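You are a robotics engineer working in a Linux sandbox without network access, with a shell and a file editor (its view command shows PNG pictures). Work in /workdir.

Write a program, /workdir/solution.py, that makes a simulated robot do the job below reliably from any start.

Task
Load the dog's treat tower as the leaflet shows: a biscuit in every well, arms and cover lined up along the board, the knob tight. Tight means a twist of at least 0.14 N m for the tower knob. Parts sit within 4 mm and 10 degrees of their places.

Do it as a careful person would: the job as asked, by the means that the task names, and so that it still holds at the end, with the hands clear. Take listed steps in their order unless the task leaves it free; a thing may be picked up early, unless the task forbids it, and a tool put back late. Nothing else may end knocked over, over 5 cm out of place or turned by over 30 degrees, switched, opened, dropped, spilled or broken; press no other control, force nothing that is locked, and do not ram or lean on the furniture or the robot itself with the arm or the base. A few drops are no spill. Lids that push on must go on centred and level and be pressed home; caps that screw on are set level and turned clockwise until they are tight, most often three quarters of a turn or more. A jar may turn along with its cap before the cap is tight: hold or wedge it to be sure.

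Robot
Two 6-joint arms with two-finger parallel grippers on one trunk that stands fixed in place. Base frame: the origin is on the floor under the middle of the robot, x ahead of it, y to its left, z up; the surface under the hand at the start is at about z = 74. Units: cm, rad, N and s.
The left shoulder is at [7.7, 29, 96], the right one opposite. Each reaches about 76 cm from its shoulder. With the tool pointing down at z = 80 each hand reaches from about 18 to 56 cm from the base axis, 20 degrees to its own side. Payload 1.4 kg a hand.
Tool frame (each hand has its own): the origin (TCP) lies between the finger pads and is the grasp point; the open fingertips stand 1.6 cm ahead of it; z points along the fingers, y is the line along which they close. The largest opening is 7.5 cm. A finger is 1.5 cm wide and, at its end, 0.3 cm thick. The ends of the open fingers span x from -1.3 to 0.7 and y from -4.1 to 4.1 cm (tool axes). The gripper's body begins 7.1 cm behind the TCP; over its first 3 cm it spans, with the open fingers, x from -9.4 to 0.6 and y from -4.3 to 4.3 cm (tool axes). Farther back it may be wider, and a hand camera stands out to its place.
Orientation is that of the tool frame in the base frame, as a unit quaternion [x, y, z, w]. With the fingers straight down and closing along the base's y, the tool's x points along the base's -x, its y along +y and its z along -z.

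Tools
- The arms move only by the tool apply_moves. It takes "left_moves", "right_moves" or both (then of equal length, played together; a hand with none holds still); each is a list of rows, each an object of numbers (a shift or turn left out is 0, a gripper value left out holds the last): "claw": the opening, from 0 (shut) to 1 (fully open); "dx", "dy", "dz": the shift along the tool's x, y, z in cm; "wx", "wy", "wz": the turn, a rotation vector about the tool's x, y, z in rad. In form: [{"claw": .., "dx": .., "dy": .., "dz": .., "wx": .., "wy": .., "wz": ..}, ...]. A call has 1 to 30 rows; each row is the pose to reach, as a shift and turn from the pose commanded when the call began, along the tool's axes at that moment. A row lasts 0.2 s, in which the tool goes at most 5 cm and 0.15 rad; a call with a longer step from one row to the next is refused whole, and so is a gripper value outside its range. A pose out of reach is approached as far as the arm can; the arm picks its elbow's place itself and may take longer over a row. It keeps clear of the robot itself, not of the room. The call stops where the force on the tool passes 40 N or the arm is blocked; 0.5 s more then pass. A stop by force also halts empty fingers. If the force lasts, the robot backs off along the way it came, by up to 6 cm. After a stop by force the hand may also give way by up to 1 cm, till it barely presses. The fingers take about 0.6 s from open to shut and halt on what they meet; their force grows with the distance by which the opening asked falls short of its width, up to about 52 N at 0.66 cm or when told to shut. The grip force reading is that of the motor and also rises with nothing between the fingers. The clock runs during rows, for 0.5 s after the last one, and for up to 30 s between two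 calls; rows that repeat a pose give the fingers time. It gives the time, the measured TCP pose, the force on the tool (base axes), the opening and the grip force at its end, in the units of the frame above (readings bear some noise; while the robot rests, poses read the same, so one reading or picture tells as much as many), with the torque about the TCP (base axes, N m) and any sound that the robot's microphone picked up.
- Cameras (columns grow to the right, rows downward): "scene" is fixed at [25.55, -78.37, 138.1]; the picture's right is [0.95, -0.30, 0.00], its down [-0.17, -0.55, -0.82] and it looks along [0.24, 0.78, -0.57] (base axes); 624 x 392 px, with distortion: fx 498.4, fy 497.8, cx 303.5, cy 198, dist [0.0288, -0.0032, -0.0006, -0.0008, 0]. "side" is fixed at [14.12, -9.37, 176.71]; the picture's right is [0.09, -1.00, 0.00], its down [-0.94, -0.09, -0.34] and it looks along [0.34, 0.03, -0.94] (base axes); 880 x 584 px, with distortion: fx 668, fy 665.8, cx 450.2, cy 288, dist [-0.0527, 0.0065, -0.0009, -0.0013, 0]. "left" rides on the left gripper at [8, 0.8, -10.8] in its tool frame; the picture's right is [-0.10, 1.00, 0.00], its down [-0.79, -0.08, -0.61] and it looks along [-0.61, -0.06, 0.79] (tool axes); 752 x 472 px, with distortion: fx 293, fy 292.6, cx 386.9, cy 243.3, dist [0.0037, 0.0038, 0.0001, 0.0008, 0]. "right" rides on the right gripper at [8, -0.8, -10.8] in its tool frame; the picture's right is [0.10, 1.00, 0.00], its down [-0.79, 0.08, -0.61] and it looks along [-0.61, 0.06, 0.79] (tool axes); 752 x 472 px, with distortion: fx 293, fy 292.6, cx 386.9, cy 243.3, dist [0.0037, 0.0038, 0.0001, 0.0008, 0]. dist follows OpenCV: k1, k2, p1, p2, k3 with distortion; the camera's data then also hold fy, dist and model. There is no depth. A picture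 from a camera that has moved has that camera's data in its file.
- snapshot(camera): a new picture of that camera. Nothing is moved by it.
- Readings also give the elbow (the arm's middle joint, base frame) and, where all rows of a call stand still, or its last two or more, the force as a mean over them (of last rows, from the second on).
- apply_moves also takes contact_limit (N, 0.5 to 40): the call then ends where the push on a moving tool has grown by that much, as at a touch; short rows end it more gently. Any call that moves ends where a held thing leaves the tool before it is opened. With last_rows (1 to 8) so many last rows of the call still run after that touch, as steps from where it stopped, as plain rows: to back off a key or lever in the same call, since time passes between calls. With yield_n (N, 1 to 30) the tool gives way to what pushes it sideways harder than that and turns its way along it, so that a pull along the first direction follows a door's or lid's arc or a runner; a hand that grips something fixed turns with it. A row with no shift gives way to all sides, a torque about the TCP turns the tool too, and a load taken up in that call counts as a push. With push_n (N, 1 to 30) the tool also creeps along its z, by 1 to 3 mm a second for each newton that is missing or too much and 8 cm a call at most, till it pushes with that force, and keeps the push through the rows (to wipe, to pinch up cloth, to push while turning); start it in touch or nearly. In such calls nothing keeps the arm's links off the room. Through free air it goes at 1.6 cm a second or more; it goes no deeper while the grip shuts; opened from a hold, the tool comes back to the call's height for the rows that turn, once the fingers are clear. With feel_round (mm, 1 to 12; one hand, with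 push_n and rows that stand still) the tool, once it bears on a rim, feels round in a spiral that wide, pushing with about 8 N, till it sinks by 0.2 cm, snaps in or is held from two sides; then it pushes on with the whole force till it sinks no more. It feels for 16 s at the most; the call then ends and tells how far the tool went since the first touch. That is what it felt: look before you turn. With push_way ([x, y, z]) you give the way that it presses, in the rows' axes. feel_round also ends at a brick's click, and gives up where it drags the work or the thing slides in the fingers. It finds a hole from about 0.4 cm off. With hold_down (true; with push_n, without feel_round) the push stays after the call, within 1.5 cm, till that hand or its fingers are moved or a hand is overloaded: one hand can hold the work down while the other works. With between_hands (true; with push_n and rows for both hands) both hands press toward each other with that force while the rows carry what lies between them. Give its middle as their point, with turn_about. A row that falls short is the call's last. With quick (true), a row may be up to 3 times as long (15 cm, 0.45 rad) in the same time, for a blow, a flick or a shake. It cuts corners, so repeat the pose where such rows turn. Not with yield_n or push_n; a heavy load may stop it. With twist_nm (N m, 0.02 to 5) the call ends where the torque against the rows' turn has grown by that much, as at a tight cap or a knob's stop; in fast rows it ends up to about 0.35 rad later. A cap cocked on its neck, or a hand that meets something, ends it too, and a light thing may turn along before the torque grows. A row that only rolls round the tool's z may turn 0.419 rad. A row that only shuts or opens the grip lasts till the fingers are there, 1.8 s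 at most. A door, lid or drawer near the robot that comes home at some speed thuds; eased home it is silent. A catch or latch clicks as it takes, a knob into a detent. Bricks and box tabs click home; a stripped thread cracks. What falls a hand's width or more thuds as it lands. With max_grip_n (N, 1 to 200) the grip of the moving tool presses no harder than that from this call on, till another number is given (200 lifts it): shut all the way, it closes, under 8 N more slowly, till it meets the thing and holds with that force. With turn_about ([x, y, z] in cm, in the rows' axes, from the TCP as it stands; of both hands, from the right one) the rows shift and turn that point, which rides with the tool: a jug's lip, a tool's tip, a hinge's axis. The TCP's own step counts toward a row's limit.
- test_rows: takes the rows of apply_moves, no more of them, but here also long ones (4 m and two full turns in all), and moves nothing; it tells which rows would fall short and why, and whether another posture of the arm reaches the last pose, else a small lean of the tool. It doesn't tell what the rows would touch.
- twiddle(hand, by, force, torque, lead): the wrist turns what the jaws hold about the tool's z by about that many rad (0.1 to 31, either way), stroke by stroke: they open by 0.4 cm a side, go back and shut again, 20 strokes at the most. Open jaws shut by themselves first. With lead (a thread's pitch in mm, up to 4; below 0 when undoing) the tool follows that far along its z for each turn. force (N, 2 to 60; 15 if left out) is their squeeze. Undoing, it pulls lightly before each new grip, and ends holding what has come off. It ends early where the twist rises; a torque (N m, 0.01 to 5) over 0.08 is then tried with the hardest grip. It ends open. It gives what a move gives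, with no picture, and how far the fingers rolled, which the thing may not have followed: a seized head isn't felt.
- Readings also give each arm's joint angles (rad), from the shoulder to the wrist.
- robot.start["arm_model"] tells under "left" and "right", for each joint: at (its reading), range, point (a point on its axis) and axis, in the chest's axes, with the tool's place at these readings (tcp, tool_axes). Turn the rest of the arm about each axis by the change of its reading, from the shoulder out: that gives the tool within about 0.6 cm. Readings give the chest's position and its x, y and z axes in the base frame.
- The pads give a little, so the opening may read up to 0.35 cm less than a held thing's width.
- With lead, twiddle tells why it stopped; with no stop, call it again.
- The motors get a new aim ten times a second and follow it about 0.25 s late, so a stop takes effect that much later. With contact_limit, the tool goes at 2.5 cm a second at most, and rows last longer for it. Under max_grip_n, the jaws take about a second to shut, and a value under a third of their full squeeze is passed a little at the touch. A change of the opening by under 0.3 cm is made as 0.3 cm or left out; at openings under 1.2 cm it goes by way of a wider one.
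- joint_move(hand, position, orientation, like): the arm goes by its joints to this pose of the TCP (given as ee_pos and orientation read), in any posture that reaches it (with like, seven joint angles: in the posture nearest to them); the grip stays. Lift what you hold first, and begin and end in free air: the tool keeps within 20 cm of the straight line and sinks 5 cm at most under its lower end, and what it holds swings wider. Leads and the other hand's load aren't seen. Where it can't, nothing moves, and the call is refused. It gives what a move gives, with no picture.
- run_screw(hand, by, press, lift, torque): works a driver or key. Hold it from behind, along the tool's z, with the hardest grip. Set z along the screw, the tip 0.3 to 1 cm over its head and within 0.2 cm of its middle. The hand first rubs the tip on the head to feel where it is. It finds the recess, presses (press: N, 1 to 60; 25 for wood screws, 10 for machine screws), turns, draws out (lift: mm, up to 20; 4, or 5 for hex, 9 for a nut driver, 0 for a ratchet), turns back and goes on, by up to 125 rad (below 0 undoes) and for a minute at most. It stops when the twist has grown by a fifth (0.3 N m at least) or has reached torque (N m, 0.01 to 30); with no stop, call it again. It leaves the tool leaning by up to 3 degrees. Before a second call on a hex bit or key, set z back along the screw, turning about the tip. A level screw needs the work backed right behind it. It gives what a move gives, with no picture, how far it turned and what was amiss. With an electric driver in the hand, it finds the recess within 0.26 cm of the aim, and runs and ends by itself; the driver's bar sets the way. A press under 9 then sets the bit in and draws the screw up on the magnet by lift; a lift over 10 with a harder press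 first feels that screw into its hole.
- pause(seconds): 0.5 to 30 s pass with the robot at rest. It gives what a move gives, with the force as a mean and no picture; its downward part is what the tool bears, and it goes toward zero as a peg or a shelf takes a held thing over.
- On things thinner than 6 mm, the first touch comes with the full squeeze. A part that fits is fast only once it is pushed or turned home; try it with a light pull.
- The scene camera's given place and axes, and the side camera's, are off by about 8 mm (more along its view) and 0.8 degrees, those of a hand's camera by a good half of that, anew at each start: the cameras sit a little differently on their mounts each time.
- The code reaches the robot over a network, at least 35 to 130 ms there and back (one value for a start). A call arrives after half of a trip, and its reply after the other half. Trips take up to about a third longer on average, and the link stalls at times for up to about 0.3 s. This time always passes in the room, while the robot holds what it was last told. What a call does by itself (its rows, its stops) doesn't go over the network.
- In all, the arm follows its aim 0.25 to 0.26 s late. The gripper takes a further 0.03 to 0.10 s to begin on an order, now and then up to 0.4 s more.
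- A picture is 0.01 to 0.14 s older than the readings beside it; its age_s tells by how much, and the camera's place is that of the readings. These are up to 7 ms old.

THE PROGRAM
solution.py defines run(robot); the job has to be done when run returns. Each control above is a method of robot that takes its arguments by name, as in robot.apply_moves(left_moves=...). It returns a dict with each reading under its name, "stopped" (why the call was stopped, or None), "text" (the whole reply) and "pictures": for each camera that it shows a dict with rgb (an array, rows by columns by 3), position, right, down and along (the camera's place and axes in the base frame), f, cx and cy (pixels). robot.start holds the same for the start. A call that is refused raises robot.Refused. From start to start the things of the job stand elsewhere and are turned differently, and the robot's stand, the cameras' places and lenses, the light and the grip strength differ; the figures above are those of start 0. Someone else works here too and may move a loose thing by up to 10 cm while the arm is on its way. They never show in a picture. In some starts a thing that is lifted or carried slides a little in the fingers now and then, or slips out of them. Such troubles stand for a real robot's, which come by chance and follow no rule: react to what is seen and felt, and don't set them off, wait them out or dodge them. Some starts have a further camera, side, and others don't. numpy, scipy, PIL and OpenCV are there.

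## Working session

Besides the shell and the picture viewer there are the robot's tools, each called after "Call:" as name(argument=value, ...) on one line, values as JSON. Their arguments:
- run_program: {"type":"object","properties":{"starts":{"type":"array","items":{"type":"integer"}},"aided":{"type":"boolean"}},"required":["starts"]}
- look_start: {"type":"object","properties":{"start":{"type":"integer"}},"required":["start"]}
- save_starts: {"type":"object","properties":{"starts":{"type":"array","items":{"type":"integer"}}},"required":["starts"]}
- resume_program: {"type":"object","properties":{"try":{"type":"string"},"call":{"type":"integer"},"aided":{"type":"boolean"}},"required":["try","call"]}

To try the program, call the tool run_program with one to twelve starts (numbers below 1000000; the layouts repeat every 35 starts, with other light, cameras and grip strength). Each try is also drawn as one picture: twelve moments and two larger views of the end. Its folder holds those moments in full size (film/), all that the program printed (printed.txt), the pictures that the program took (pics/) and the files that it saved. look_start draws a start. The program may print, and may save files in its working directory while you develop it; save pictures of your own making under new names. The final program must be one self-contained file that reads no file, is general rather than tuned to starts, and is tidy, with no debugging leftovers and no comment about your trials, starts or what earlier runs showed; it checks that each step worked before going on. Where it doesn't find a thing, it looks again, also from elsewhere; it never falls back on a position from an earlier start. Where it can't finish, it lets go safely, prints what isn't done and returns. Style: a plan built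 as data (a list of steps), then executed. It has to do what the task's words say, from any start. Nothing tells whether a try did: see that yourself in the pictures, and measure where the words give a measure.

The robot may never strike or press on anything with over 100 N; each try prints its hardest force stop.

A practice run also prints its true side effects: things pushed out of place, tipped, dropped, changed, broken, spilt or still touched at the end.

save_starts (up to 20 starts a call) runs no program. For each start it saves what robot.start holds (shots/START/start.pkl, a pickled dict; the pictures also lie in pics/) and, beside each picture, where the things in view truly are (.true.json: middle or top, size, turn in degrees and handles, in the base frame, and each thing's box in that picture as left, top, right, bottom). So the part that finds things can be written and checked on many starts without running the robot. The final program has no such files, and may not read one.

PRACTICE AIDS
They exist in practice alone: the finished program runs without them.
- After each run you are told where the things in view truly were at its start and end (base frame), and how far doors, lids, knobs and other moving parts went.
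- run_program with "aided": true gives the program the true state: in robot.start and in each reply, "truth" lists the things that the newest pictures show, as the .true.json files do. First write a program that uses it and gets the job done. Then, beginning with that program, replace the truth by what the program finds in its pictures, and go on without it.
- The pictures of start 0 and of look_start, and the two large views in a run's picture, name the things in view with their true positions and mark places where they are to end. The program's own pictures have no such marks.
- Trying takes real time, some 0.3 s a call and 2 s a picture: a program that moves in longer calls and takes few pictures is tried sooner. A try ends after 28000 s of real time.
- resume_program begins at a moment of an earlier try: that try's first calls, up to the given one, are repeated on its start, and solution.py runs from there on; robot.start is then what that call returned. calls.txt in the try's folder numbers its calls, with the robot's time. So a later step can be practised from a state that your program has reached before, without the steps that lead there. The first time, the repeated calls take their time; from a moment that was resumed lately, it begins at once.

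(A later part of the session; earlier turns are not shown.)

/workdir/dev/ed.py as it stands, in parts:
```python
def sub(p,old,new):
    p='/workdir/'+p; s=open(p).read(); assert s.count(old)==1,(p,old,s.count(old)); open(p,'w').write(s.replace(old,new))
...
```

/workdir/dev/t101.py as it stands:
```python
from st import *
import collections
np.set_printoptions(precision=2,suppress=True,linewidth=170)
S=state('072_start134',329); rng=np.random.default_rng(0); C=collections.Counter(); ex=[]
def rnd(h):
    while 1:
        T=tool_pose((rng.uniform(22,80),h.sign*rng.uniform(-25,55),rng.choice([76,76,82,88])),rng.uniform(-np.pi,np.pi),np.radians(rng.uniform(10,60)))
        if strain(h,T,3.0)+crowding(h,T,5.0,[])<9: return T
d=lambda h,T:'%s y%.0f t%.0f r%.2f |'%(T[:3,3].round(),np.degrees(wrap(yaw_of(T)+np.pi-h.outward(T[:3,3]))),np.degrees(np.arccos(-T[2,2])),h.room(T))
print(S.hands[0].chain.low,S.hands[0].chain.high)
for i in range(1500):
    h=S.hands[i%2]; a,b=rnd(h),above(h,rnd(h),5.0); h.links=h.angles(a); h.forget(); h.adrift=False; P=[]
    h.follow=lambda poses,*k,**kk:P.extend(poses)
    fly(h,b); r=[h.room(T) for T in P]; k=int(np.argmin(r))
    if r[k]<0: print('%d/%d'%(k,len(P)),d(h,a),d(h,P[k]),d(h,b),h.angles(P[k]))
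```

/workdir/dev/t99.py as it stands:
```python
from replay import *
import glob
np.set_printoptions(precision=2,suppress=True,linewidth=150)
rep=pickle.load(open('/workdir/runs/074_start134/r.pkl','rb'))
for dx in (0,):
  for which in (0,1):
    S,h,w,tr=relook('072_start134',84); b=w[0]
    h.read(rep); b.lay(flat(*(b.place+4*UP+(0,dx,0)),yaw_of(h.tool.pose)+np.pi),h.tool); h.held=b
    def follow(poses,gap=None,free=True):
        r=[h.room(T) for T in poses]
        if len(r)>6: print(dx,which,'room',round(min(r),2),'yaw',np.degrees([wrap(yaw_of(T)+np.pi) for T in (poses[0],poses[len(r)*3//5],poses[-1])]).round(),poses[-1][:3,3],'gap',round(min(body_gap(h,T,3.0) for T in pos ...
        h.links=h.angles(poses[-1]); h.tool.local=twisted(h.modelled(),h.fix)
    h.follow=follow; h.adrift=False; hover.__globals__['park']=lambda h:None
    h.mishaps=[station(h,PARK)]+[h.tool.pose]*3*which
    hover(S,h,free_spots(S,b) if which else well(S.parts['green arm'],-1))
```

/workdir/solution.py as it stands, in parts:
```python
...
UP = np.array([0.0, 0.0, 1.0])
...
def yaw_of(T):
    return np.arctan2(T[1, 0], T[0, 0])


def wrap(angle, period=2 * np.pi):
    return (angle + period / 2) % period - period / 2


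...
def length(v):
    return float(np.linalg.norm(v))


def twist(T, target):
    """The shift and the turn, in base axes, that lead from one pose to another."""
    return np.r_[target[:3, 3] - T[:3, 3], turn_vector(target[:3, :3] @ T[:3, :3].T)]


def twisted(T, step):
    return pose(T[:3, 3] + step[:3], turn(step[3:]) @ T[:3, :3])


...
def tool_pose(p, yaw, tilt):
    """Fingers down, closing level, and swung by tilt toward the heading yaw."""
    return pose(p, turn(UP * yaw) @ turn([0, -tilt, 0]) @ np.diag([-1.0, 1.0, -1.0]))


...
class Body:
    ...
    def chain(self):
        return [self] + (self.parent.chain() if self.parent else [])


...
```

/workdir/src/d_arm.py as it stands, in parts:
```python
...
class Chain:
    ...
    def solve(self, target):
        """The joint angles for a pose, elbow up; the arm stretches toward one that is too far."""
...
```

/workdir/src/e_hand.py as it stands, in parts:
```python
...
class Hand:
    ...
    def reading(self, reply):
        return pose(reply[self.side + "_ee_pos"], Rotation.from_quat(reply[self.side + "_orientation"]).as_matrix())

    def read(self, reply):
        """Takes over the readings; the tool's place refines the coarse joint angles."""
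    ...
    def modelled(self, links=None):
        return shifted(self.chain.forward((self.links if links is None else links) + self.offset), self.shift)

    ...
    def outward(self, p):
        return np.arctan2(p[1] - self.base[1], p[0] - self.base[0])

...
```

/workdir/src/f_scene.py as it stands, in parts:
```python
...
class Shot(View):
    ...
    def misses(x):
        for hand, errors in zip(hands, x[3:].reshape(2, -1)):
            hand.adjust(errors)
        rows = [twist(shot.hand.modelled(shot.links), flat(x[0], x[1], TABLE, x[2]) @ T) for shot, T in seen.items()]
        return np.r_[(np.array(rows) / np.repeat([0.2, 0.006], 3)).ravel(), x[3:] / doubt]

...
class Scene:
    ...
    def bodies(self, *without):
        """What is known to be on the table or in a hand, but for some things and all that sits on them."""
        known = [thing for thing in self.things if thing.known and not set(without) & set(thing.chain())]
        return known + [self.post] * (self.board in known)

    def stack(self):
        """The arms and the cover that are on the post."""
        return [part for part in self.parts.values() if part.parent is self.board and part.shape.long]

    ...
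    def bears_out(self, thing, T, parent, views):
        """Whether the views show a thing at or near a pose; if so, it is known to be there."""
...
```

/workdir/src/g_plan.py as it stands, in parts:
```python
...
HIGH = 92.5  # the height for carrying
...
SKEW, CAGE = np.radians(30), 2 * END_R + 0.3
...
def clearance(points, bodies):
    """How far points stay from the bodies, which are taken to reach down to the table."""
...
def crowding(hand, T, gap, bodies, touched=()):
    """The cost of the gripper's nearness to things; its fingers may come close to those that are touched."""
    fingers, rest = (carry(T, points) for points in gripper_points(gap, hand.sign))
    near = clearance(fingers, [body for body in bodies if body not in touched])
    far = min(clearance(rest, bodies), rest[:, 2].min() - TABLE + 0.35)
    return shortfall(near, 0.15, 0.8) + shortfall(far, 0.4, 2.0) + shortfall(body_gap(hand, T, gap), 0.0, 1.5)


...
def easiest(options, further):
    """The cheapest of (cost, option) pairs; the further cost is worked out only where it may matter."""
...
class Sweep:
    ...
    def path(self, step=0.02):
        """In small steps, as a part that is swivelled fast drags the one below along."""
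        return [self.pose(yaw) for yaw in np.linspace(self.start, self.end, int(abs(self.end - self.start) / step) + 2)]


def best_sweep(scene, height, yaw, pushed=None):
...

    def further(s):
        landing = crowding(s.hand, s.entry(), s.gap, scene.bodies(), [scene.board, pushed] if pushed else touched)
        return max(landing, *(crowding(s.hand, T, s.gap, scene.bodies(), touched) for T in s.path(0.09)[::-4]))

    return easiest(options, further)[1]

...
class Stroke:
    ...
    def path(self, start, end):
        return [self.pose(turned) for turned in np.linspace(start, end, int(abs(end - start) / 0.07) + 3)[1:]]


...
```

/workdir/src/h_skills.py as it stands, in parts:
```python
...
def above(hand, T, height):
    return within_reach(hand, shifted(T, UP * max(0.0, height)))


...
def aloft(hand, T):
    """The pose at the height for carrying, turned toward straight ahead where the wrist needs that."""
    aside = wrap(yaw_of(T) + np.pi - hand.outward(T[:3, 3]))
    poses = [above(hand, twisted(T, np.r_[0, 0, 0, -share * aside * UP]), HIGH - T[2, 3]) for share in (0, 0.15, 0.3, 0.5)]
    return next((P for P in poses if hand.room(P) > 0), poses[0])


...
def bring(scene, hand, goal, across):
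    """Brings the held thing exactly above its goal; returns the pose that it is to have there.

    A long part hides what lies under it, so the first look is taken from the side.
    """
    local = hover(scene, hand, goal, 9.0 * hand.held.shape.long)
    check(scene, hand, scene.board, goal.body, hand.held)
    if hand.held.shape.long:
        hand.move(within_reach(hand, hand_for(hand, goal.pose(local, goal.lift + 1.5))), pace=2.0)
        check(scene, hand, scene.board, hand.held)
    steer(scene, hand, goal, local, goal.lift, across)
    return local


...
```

```bash
cd /workdir && cat > dev/t102.py <<'E'
import numpy as np,glob,collections
np.set_printoptions(precision=2,suppress=True,linewidth=170)
L=collections.Counter()
R={j:[] for j in range(6)}
for f in sorted(glob.glob('runs/072_*/steps.txt')):
    A=np.loadtxt(f); n=0; c=collections.Counter()
    for k,r in enumerate(A):
        if r[1]==2 and r[2]==1 and k and A[k-1,0]==r[0]-1 and n: n+=1
        else:
            if n: c[n]+=1
            n=int(r[1]==2 and r[2]==1)
        if r[1]==2 and r[2]==1 and k and A[k-1,1]==2 and A[k-1,2]==1:
            p=A[k-1]
            for j in range(6):
                if abs(r[3+j])>0.001 and abs(p[3+j])>0.001 and r[3+j]*p[3+j]>0:
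                    s=np.sign(r[3+j]); col=15+j if s>0 else 21+j
                    R[j].append((s*(p[3+j]-p[9+j]), s*(r[3+j]-r[9+j])+s*(r[col]-p[col]), abs(p[9+j])<0.0007))
    print(f[5:17],sorted(c.items())); L+=c
print(sorted(L.items()))
for j in range(6):
    X=np.array(R[j])*1000; st=X[:,2]>0
    for m,nm in((st,'stall'),(~st,'moved')):
        x,y=X[m,0],X[m,1]; print(j,nm,m.sum(),'slope %.2f'%(x@y/(x@x+1e-9)),'mean %.1f %.1f'%(x.mean(),y.mean()),'sd %.1f'%y.std())
E
python3 dev/t102.py
```

```text
072_start121 [(1, 12), (2, 17), (3, 7), (4, 2), (6, 6)]
072_start124 [(1, 23), (2, 14), (3, 4), (4, 1), (5, 1), (6, 2)]
072_start125 [(1, 15), (2, 12), (3, 4), (4, 2), (5, 2), (6, 5)]
072_start126 [(1, 22), (2, 10), (3, 7), (4, 1), (5, 2), (6, 12)]
072_start127 [(1, 20), (2, 6), (3, 3), (4, 3), (5, 3), (6, 9)]
072_start128 [(1, 16), (2, 10), (3, 2), (5, 3), (6, 7)]
072_start129 [(1, 17), (2, 3), (3, 5), (4, 3), (5, 2), (6, 8)]
072_start130 [(1, 20), (2, 8), (3, 3), (4, 3), (5, 1), (6, 5)]
072_start131 [(1, 17), (2, 13), (3, 5), (4, 3), (5, 1), (6, 5)]
072_start132 [(1, 23), (2, 7), (3, 7), (4, 1), (5, 1), (6, 5)]
072_start133 [(1, 17), (2, 13), (3, 5), (4, 2), (6, 6)]
072_start134 [(1, 14), (2, 7), (3, 3), (4, 1), (6, 6)]
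[(1, 216), (2, 120), (3, 55), (4, 22), (5, 16), (6, 76)]
0 stall 0 slope 0.00 mean nan nan sd nan
0 moved 3 slope 0.54 mean 3.1 1.4 sd 1.6
1 stall 130 slope 0.92 mean 7.3 6.7 sd 4.1
1 moved 80 slope 1.01 mean 7.3 7.4 sd 5.2
2 stall 0 slope 0.00 mean nan nan sd nan
2 moved 2 slope 0.10 mean 15.4 2.0 sd 3.0
3 stall 69 slope 0.89 mean 7.3 5.7 sd 6.4
3 moved 86 slope 0.66 mean 5.3 2.2 sd 7.2
4 stall 15 slope 0.95 mean 8.7 6.9 sd 7.7
4 moved 92 slope 0.76 mean 0.5 0.8 sd 5.4
5 stall 12 slope -0.38 mean 2.9 -1.5 sd 2.8
5 moved 59 slope -0.09 mean 0.1 -0.3 sd 3.0/workdir/dev/t102.py:23: RuntimeWarning: Mean of empty slice.
  x,y=X[m,0],X[m,1]; print(j,nm,m.sum(),'slope %.2f'%(x@y/(x@x+1e-9)),'mean %.1f %.1f'%(x.mean(),y.mean()),'sd %.1f'%y.std())
numpy/_core/_methods.py:144: RuntimeWarning: invalid value encountered in scalar divide
  ret = ret.dtype.type(ret / rcount)
numpy/_core/_methods.py:222: RuntimeWarning: Degrees of freedom <= 0 for slice
  ret = _var(a, axis=axis, dtype=dtype, out=out, ddof=ddof,
numpy/_core/_methods.py:180: RuntimeWarning: invalid value encountered in divide
  arrmean = um.true_divide(arrmean, div, out=arrmean,
numpy/_core/_methods.py:214: RuntimeWarning: invalid value encountered in scalar divide
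  ret = ret.dtype.type(ret / rcount)
```

```bash
cd /workdir && cat src/f_scene.py; awk 'length>120{print FILENAME": "FNR": "length}' solution.py | wc -l;  awk 'length>125{print FILENAME": "FNR": "length}' solution.py
```

```text
# ---------------------------------------------------------------- the scene
# Places for the left hand (the right one mirrors them): x, y, z, heading and tilt in degrees, opening.
PARK = (32, 36, 100, 0, 10, FULL_GAP)
LOOKOUTS = [(38, 14, 101, -20, 5, 0.0), (46, 10, 99, -25, 18, FULL_GAP), (52, 17, 94, -30, 36, 3.0),
            (49, 34, 99, 0, 18, 0.0), PARK]
LYING = np.array([1, 1, 0, 0, 0, 0.08])
HAND_DOUBT = np.array([0.3, 0.3, 0.3, 0.007, 0.007, 0.007])
ERROR_DOUBT = np.repeat([0.006, 0.05, 0.35], 3)
HAND_MISSES = [(x, y, z) for x in (-1.2, 0, 1.2) for y in (-1.0, 0, 1.0) for z in (-0.7, 0)]
MOUNT_MISSES = sorted(((0.7 * i, 0.7 * j, 0) for i in range(-2, 3) for j in range(-2, 3)), key=length)
PLAIN = 0.27  # the share of its outline that has to fit for a thing to count as seen
SYMMETRY = {"board": 2, "arm": 2, "cover": 2, "biscuit": 24, "knob": 24}


def station(hand, place):
    """The tool's true pose when the readings tell of this place."""
    x, y, z, yaw, tilt, _ = place
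    return hand.modelled(hand.chain.solve(tool_pose((x, y * hand.sign, z), np.radians(yaw) * hand.sign, np.radians(tilt))))


class Thing(Body):
    """A part of the job. Its parent is the tool that holds it or the part it sits on; on the table it has none."""

    def __init__(self, name, kind, colour):
        super().__init__(name, pose(), SHAPES[kind], colour)
        self.kind, self.known, self.laid = kind, False, self.local

    @property
    def held(self):
        return self.parent is not None and self.parent.name == "tool"

    def lay(self, T, parent=None):
        self.parent, self.known = parent, True
        self.local = self.laid = T if parent is None else inverse(parent.pose) @ T

    def lose(self):
        """Notes that it is gone from its place, and has to be looked for."""
        self.local, self.parent, self.known = flat(*self.place[:2], TABLE, yaw_of(self.pose)), None, False

    def face(self, yaw):
        """Renames its axes, so that x points as nearly to a heading as its symmetry allows."""
        off = yaw - yaw_of(self.pose)
        self.local = self.local @ flat(0, 0, 0, off - wrap(off, 2 * np.pi / SYMMETRY[self.kind]))

    def straighten(self):
        """In the fingers, drops what earlier pictures made of its pose, but for a slide along the pads."""
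        moved = inverse(self.laid) @ self.local
        slide = pose(moved[:3, 3] * (1, 0, 1), turn(turn_vector(moved[:3, :3]) * (0, 1, 0)))
        self.local = self.laid if self.kind == "biscuit" else self.laid @ slide

    def leeway(self):
        """How far a picture may correct its pose. The board is held firmest, as the hands go by it."""
        if self.parent is None:
            shift = 0.12 if self.kind == "board" else 0.25
            return np.array([shift, shift, 0, 0, 0, 0.03 * self.shape.long])
        if self.kind == "biscuit":
            return np.array([0.18, 0.2, 0.4, 0, 0, 0] if self.held else [0.3, 0.3, 0.2, 0, 0, 0])
        if self.held:
            return np.array([0.5, 0.2, 0.4, 0.02, 0.09, 0.02])
        return np.array([0, 0, 0.1 * (self.kind == "knob"), 0, 0, 0.08])

    def guesses(self):
        """Where else it may be, after a slide in the fingers or a turn on the post."""
        if not self.shape.long:
            return [self.local @ pose(UP * z) for z in (-0.5, -1.0) if self.held]
        if self.held:
            return [self.local @ pose((x, 0, z), turn([0, pitch, 0])) for x in (-1, 0, 1) for z in (0, -0.6)
                    for pitch in (-0.3, -0.15, 0, 0.15, 0.3)]
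        return [self.local @ flat(0, 0, 0, yaw) for yaw in TURNS[:18]]


class Shot(View):
    """A hand's picture that keeps its own copy of the hand, so that the hand may move on."""

    def __init__(self, hand, picture):
        self.hand, self.picture, self.links, self.gap = hand, picture, hand.links, hand.gap
        self.tool = Body("tool", hand.tool.pose)
        super().__init__(picture, Body("camera", hand.camera.local, parent=self.tool), gripper(self.tool, hand.gap))

    def reset(self):
        self.tool.local, self.camera.local = self.hand.modelled(self.links), self.hand.camera.local


def fit_mount(hand, shots):
    """Finds from the fingers' outlines where the camera sits on the hand; returns the share of them that fitted."""
    camera = Body("camera", pose())
    tool = Body("tool", pose(), parent=camera)
    views = [View(shot.picture, camera, gripper(tool, shot.gap)) for shot in shots]
    shown, most = {view: view.blockers[:2] for view in views}, 0.0
    for miss in MOUNT_MISSES:
        tool.local = shifted(inverse(hand.mount), miss)
        fit(shown, {tool: np.repeat([0.5, 0.006], 3)}, reach=18)
        if (share := merit(sum(shown.values(), []))) > most + 0.02:
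            hand.camera.local, most = inverse(tool.local), share
    return most


def fit_errors(hands, board, seen):
    """Finds the arms' errors from tool poses seen relative to the board; returns the board's pose."""
    doubt = np.tile(ERROR_DOUBT, 2)

    def misses(x):
        for hand, errors in zip(hands, x[3:].reshape(2, -1)):
            hand.adjust(errors)
        rows = [twist(shot.hand.modelled(shot.links), flat(x[0], x[1], TABLE, x[2]) @ T) for shot, T in seen.items()]
        return np.r_[(np.array(rows) / np.repeat([0.2, 0.006], 3)).ravel(), x[3:] / doubt]

    start = np.r_[board.place[:2], yaw_of(board.pose), hands[0].errors, hands[1].errors]
    most = np.r_[np.full(3, np.inf), 4 * doubt]
    x = least_squares(misses, start, bounds=(-most, most), loss="soft_l1", x_scale=np.r_[1, 1, 0.02, doubt]).x
    misses(x)
    return flat(x[0], x[1], TABLE, x[2])


class Scene:
    """The hands and the things of the job, as the hand cameras have seen them."""

    def __init__(self, robot):
        self.robot = robot
        self.hands = [Hand(robot, "left"), Hand(robot, "right")]
        self.board = Thing("board", "board", "wood")
        self.post = Body("post", pose(), SHAPES["post"], "steel", self.board)
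        self.parts = {name: Thing(name, kind, colour) for name, kind, colour in (
            ("blue arm", "arm", "blue"), ("yellow arm", "arm", "yellow"), ("green arm", "arm", "green"),
            ("cover", "cover", "white"), ("knob", "knob", "red"))}
        self.biscuits = [Thing("biscuit", "biscuit", "biscuit") for _ in range(6)]
        self.things = [self.board, *self.parts.values(), *self.biscuits]

    def bodies(self, *without):
        """What is known to be on the table or in a hand, but for some things and all that sits on them."""
        known = [thing for thing in self.things if thing.known and not set(without) & set(thing.chain())]
        return known + [self.post] * (self.board in known)

    def stack(self):
        """The arms and the cover that are on the post."""
        return [part for part in self.parts.values() if part.parent is self.board and part.shape.long]

    def tower(self):
        return [self.board, self.post, *self.stack()]

    def top(self):
        """The height of the stack's top above the table."""
        return BOARD_H + sum(part.shape.height for part in self.stack())

    def in_well(self, arm, end):
        return next((b for b in self.biscuits if b.parent is arm and b.local[0, 3] * end > 0), None)

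    def board_in(self, shot):
        """The tool's pose relative to the board, if the shot shows the board well."""
        board = Thing("board", "board", "wood")
        shown = {shot: [board, Body("post", pose(), SHAPES["post"], "steel", board)]}
        shot.reset()
        spots = [T for T, _ in sightings(shot, board, [], 2)]
        for T in [self.board.pose] * self.board.known + [T @ flat(0, 0, 0, yaw) for yaw in TURNS[:18:3] for T in spots]:
            shot.reset()
            board.lay(T)
            for _ in range(4):
                fit(shown, {board: LYING * 2, shot.tool: HAND_DOUBT * 6}, reach=18)
            if board.support > 0.5 and board.seen > 40:
                if not self.board.known:
                    self.board.lay(board.pose)
                board.face(yaw_of(self.board.pose))
                return inverse(board.pose) @ shot.tool.pose
        return None

    def calibrate(self, shots):
        """Finds the cameras' mounts, the arms' errors and all things; says whether the shots agree."""
        for thing in self.things:
            thing.known = False
        if any(fit_mount(hand, [shot for shot in shots if shot.hand is hand]) < 0.45 for hand in self.hands):
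            return False
        for _ in range(2):
            seen = {shot: T for shot in shots if (T := self.board_in(shot)) is not None}
            if len({shot.hand for shot in seen}) < 2:
                return False
            self.board.lay(fit_errors(self.hands, self.board, seen))
        for shot in shots:
            shot.reset()
        for doubt in (HAND_DOUBT, HAND_DOUBT * 3):
            self.refine(shots, self.things, doubt, reach=14)
            self.locate([thing for thing in self.things if not thing.known], shots)
        edges = self.refine(shots, self.things, HAND_DOUBT * 3, reach=14)
        if any(e.misses(2.0)[2].sum() < 0.45 * e.weight.sum() for e in edges if e.body is self.board and e.weight.sum() > 30):
            return False
        back = inverse(self.board.pose)
        change = fit_errors(self.hands, self.board, {shot: back @ shot.tool.pose for shot in shots}) @ back
        for thing in self.things:
            thing.local = change @ thing.local
        return True

    def seats(self, thing):
        """The poses on the tower, each with its parent, into which a thing may have fallen from where it was lost."""
        if thing.kind == "biscuit":
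            seats = [(arm.pose @ flat(end * WELL_AT, 0, ARM_H - WELL_DEPTH), arm) for arm in self.stack()[-1:]
                     for end in (1, -1) if not self.in_well(arm, end)]
        elif thing.kind == "knob":
            seats = [(self.board.pose @ flat(0, 0, STUD_TOP - 0.3), self.board)]
        else:
            seats = [(flat(*self.board.place[:2], TABLE + self.top(), yaw_of(thing.pose) + aside), self.board)
                     for aside in (0, -0.2, 0.2)]
        return [(T, parent) for T, parent in seats if self.board.known and length(twist(T, thing.pose)[:2]) < 3]

    def spots(self, thing, views, count):
        """The likeliest poses of a loose thing: on the table or, if it was lost above them, on the board or the stack."""
        others = self.bodies()
        found = [s for view in views for s in sightings(view, thing, others, count)]
        if clearance(thing.place, [self.board]) < 0:
            for floor in [self.board, *self.stack()[-1:]]:
                height = floor.place[2] + floor.shape.height
                beside = [body for body in others if body.place[2] + body.shape.height > height + 0.1]
                found += [(T, score) for view in views for T, score in sightings(view, thing, beside, count, height)
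                          if clearance(T[:3, 3] - 0.3 * UP, [floor]) < 0]
        spots = []
        for T, _ in sorted(found, key=lambda s: -s[1]):
            if all(length(twist(T, other) * (1, 1, 1, 8, 8, 8)) > 1.2 for other in spots):
                spots.append(T)
        return spots[:count + 8]

    def bears_out(self, thing, T, parent, views):
        """Whether the views show a thing at or near a pose; if so, it is known to be there."""
        was = thing.local
        thing.lay(T, parent)
        thing.face(yaw_of(was))
        shown = [body for body in self.bodies() if thing in body.chain()]
        fit({view: shown for view in views}, {thing: thing.leeway() if parent else LYING}, self.bodies(), reach=14)
        if thing.support < 0.45 or thing.seen < 4 or not parent and clearance(thing.place + UP, self.bodies(thing)) < 0.8:
            thing.local, thing.parent, thing.known = was, None, False
        return thing.known

    def locate(self, things, views, within=np.inf):
        """Searches the views for things that are missing, within a distance of where each was."""
        for thing in things:
            thing.known = False
        for thing in things:
            any(self.bears_out(thing, T, parent, views) for T, parent in self.seats(thing))
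        for colour in dict.fromkeys(thing.colour for thing in things if not thing.known):
            wanted = [thing for thing in things if thing.colour == colour and not thing.known]
            for T in self.spots(wanted[0], views, len(wanted) + 2):
                if wanted and length(twist(T, wanted[0].pose)[:2]) < within and self.bears_out(wanted[0], T, None, views):
                    wanted.pop(0)

    def refine(self, views, aimed_at=(), doubt=HAND_DOUBT, reach=17):
        """Fits the hands and the known things. Only what the views are aimed at, and bear out, keeps its new pose."""
        before = {thing: thing.local for thing in self.things if thing.known}
        doubts = {view.camera.parent: doubt for view in views} | {thing: thing.leeway() for thing in before}
        edges = fit({view: self.bodies() for view in views}, doubts, reach=reach)
        if merit(self.tower()) > self.board.support:
            self.board.support, self.board.seen = merit(self.tower()), sum(body.seen for body in self.tower())
        for thing, local in before.items():
            if thing.support < PLAIN or thing.seen < 4 or not set(aimed_at) & set(thing.chain()):
                thing.local = local
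        return edges

    def reconsider(self, view, wanted, node, doubt, guesses, bodies):
        """Where some bodies fit badly, tries other poses for a hand or a thing, and keeps one that is clearly better."""
        if merit(bodies) < 0.42 or any(body.support < 0.42 for body in bodies if body in wanted):
            best, most = node.local, merit(bodies) + 0.08
            for node.local in guesses:
                fit({view: bodies}, {node: doubt}, self.bodies())
                if merit(bodies) > most and sum(body.seen for body in bodies) > 8:
                    best, most = node.local, merit(bodies)
            node.local = best
            self.refine([view], wanted)

    def look(self, hand, *wanted):
        """Corrects a hand and the wanted things from a picture, and searches it for what has been moved."""
        view, start, held = View(hand.picture(), hand.camera, gripper(hand.tool, hand.gap)), hand.tool.local, hand.held
        if held:
            held.straighten()
        self.refine([view], wanted)
        if held in wanted:
            self.reconsider(view, wanted, held, held.leeway(), held.guesses(), [held])
        if wanted:
            guesses = [shifted(start, miss) for miss in HAND_MISSES]
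            self.reconsider(view, wanted, hand.tool, HAND_DOUBT, guesses, self.bodies(hand.tool))
        odd = [thing for thing in self.things[1:] if thing.parent is None and (
            thing in wanted and not (thing.known and thing.support > 0.5)
            or thing.known and thing.seen > 12 and thing.support < 0.2)]
        if odd:
            for thing in odd:
                fitted, local, support = hand.tool.local, thing.local, thing.support * thing.known
                hand.tool.local = start if thing in wanted else fitted
                self.locate([thing], [view], within=13.0)
                if support > max(PLAIN, thing.support * thing.known - 0.05):
                    hand.tool.local = fitted
                    thing.lay(local)
            self.refine([view], wanted)
        for part in self.stack():
            if part in wanted and self.board.known and part.seen > 8:
                self.reconsider(view, wanted, part, part.leeway(), part.guesses(), [part])
        hand.fix = twist(hand.modelled(), hand.tool.pose)
        for thing in wanted:
            felt = thing is held and thing.kind == "biscuit" and hand.squeeze > 0.6
            if not thing.known or thing.support < PLAIN and not felt:
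                thing.known = thing.parent is not None and not thing.held
                raise Trouble(f"the {thing.name} isn't where it was")
14
solution.py: 1035: 126
solution.py: 1418: 127
```

```bash
cd /workdir && awk 'length>120{print FILENAME": "FNR": "$0}' src/*.py
```

```text
src/d_arm.py: 68:         bend = np.arccos(np.clip((span @ span - upper @ upper - fore @ fore) / (2 * length(upper) * length(fore)), -1, 1))
src/e_hand.py: 64:         self.motors = q + np.linalg.solve(weighed @ J + np.eye(6) / 0.0008 ** 2, weighed @ twist(T, self.reading(reply)))
src/e_hand.py: 71:         """Sets the joints' offsets and a shift. Those of the wrist leave the tool's place at the start as it was read."""
src/f_scene.py: 18:     return hand.modelled(hand.chain.solve(tool_pose((x, y * hand.sign, z), np.radians(yaw) * hand.sign, np.radians(tilt))))
src/f_scene.py: 183:         if any(e.misses(2.0)[2].sum() < 0.45 * e.weight.sum() for e in edges if e.body is self.board and e.weight.sum() > 30):
src/f_scene.py: 204:         """The likeliest poses of a loose thing: on the table or, if it was lost above them, on the board or the stack."""
src/f_scene.py: 226:         if thing.support < 0.45 or thing.seen < 4 or not parent and clearance(thing.place + UP, self.bodies(thing)) < 0.8:
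src/f_scene.py: 239:                 if wanted and length(twist(T, wanted[0].pose)[:2]) < within and self.bears_out(wanted[0], T, None, views):
src/f_scene.py: 255:         """Where some bodies fit badly, tries other poses for a hand or a thing, and keeps one that is clearly better."""
src/g_plan.py: 213:         around, toward = yaw_of(T) + (np.array([0, skew]) if skew * self.way < 0 else np.clip([skew, skew], -SKEW, SKEW))
src/g_plan.py: 268:     options = [(leaning(s.tilt, 42) + 5 / s.arc + max(strain(s.hand, s.pose(t), 3.0) for t in (0, s.arc)), s) for s in strokes]
src/g_plan.py: 270:     return easiest(options, lambda s: max(crowding(s.hand, T, gap, scene.bodies(), touched) for T in s.path(0, s.arc)[::-4]))
src/h_skills.py: 26:     poses = [above(hand, twisted(T, np.r_[0, 0, 0, -share * aside * UP]), HIGH - T[2, 3]) for share in (0, 0.15, 0.3, 0.5)]
src/h_skills.py: 191:     """Carries the held thing to above a goal, or beside that; returns the pose that it is to have, in the goal's frame."""
```

```bash
cd /workdir/dev && python3 - <<'E'
from ed import *
sub('src/d_arm.py','''        bend = np.arccos(np.clip((span @ span - upper @ upper - fore @ fore) / (2 * length(upper) * length(fore)), -1, 1))
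        elbow = bend - angle_about''','''        bend = (span @ span - upper @ upper - fore @ fore) / (2 * length(upper) * length(fore))
        elbow = np.arccos(np.clip(bend, -1, 1)) - angle_about''')
sub('src/e_hand.py','''        self.motors = q + np.linalg.solve(weighed @ J + np.eye(6) / 0.0008 ** 2, weighed @ twist(T, self.reading(reply)))
''','''        miss = twist(T, self.reading(reply))
        self.motors = q + np.linalg.solve(weighed @ J + np.eye(6) / 0.0008 ** 2, weighed @ miss)
''')
sub('src/e_hand.py',"Those of the wrist leave the tool's place at the start as it was read.","Those of the wrist leave the tool's first place as it was read.")
sub('src/f_scene.py','''    return hand.modelled(hand.chain.solve(tool_pose((x, y * hand.sign, z), np.radians(yaw) * hand.sign, np.radians(tilt))))
''','''    read = tool_pose((x, y * hand.sign, z), np.radians(yaw) * hand.sign, np.radians(tilt))
    return hand.modelled(hand.chain.solve(read))
''')
sub('src/f_scene.py','''        if any(e.misses(2.0)[2].sum() < 0.45 * e.weight.sum() for e in edges if e.body is self.board and e.weight.sum() > 30):
''','''        boards = [e for e in edges if e.body is self.board and e.weight.sum() > 30]
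        if any(e.misses(2.0)[2].sum() < 0.45 * e.weight.sum() for e in boards):
''')
sub('src/f_scene.py',"on the table or, if it was lost above them, on the board or the stack.","on the table or, if lost above them, on the board or the stack.")
sub('src/f_scene.py','''        if thing.support < 0.45 or thing.seen < 4 or not parent and clearance(thing.place + UP, self.bodies(thing)) < 0.8:
''','''        overlaps = not parent and clearance(thing.place + UP, self.bodies(thing)) < 0.8
        if thing.support < 0.45 or thing.seen < 4 or overlaps:
''')
sub('src/f_scene.py','''                if wanted and length(twist(T, wanted[0].pose)[:2]) < within and self.bears_out(wanted[0], T, None, views):
''','''                near = wanted and length(twist(T, wanted[0].pose)[:2]) < within
                if near and self.bears_out(wanted[0], T, None, views):
''')
sub('src/f_scene.py',"tries other poses for a hand or a thing, and keeps one that is clearly better.","tries other poses for a hand or a thing, and keeps a clearly better one.")
sub('src/g_plan.py','''        around, toward = yaw_of(T) + (np.array([0, skew]) if skew * self.way < 0 else np.clip([skew, skew], -SKEW, SKEW))
''','''        skews = np.array([0, skew]) if skew * self.way < 0 else np.clip([skew, skew], -SKEW, SKEW)
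        around, toward = yaw_of(T) + skews
''')
sub('src/g_plan.py','''for t in (0, s.arc)), s) for s in strokes]
''','''for t in (0, s.arc)), s)
               for s in strokes]
''')
sub('src/g_plan.py','''    return easiest(options, lambda s: max(crowding(s.hand, T, gap, scene.bodies(), touched) for T in s.path(0, s.arc)[::-4]))''','''
    def further(s):
        return max(crowding(s.hand, T, gap, scene.bodies(), touched) for T in s.path(0, s.arc)[::-4])

    return easiest(options, further)''')
sub('src/h_skills.py','''    aside = wrap(yaw_of(T) + np.pi - hand.outward(T[:3, 3]))
    poses = [above(hand, twisted(T, np.r_[0, 0, 0, -share * aside * UP]), HIGH - T[2, 3]) for share in (0, 0.15, 0.3, 0.5)]
''','''    ahead = np.r_[np.zeros(5), wrap(hand.outward(T[:3, 3]) + np.pi - yaw_of(T))]
    poses = [above(hand, twisted(T, share * ahead), HIGH - T[2, 3]) for share in (0, 0.15, 0.3, 0.5)]
''')
sub('src/h_skills.py',"returns the pose that it is to have, in the goal's frame.","returns the pose that it is to have there.")
E
cd .. && ./build.sh && awk 'length>120{print FILENAME": "FNR": "$0}' solution.py; cd dev && python3 t101.py && python3 t99.py; cd ..; cp solution.py solution_v2.txt; md5sum solution.py
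```

```text
1951 solution.py
[-2.58 -1.54  0.03 -1.54  0.03 -2.06] [3.02 2.06 3.05 1.54 3.11 2.06]
0/32 [ 27. -21.  76.] y100 t38 r-0.00 | [ 27. -21.  77.] y100 t38 r-0.00 | [39. 14. 81.] y35 t32 r0.42 | [ 0.17  0.38  2.4   0.63  1.01 -2.06]
0 0 room 0.24 yaw [-90.  11.  96.] [ 51.   -16.13  90.51] gap 11.7
0 1 room 0.1 yaw [-90.  39. 100.] [30.03 24.29 81.56] gap 6.8
bd82bb7ee83cd03b46bc804d30f6a0e8  solution.py
```

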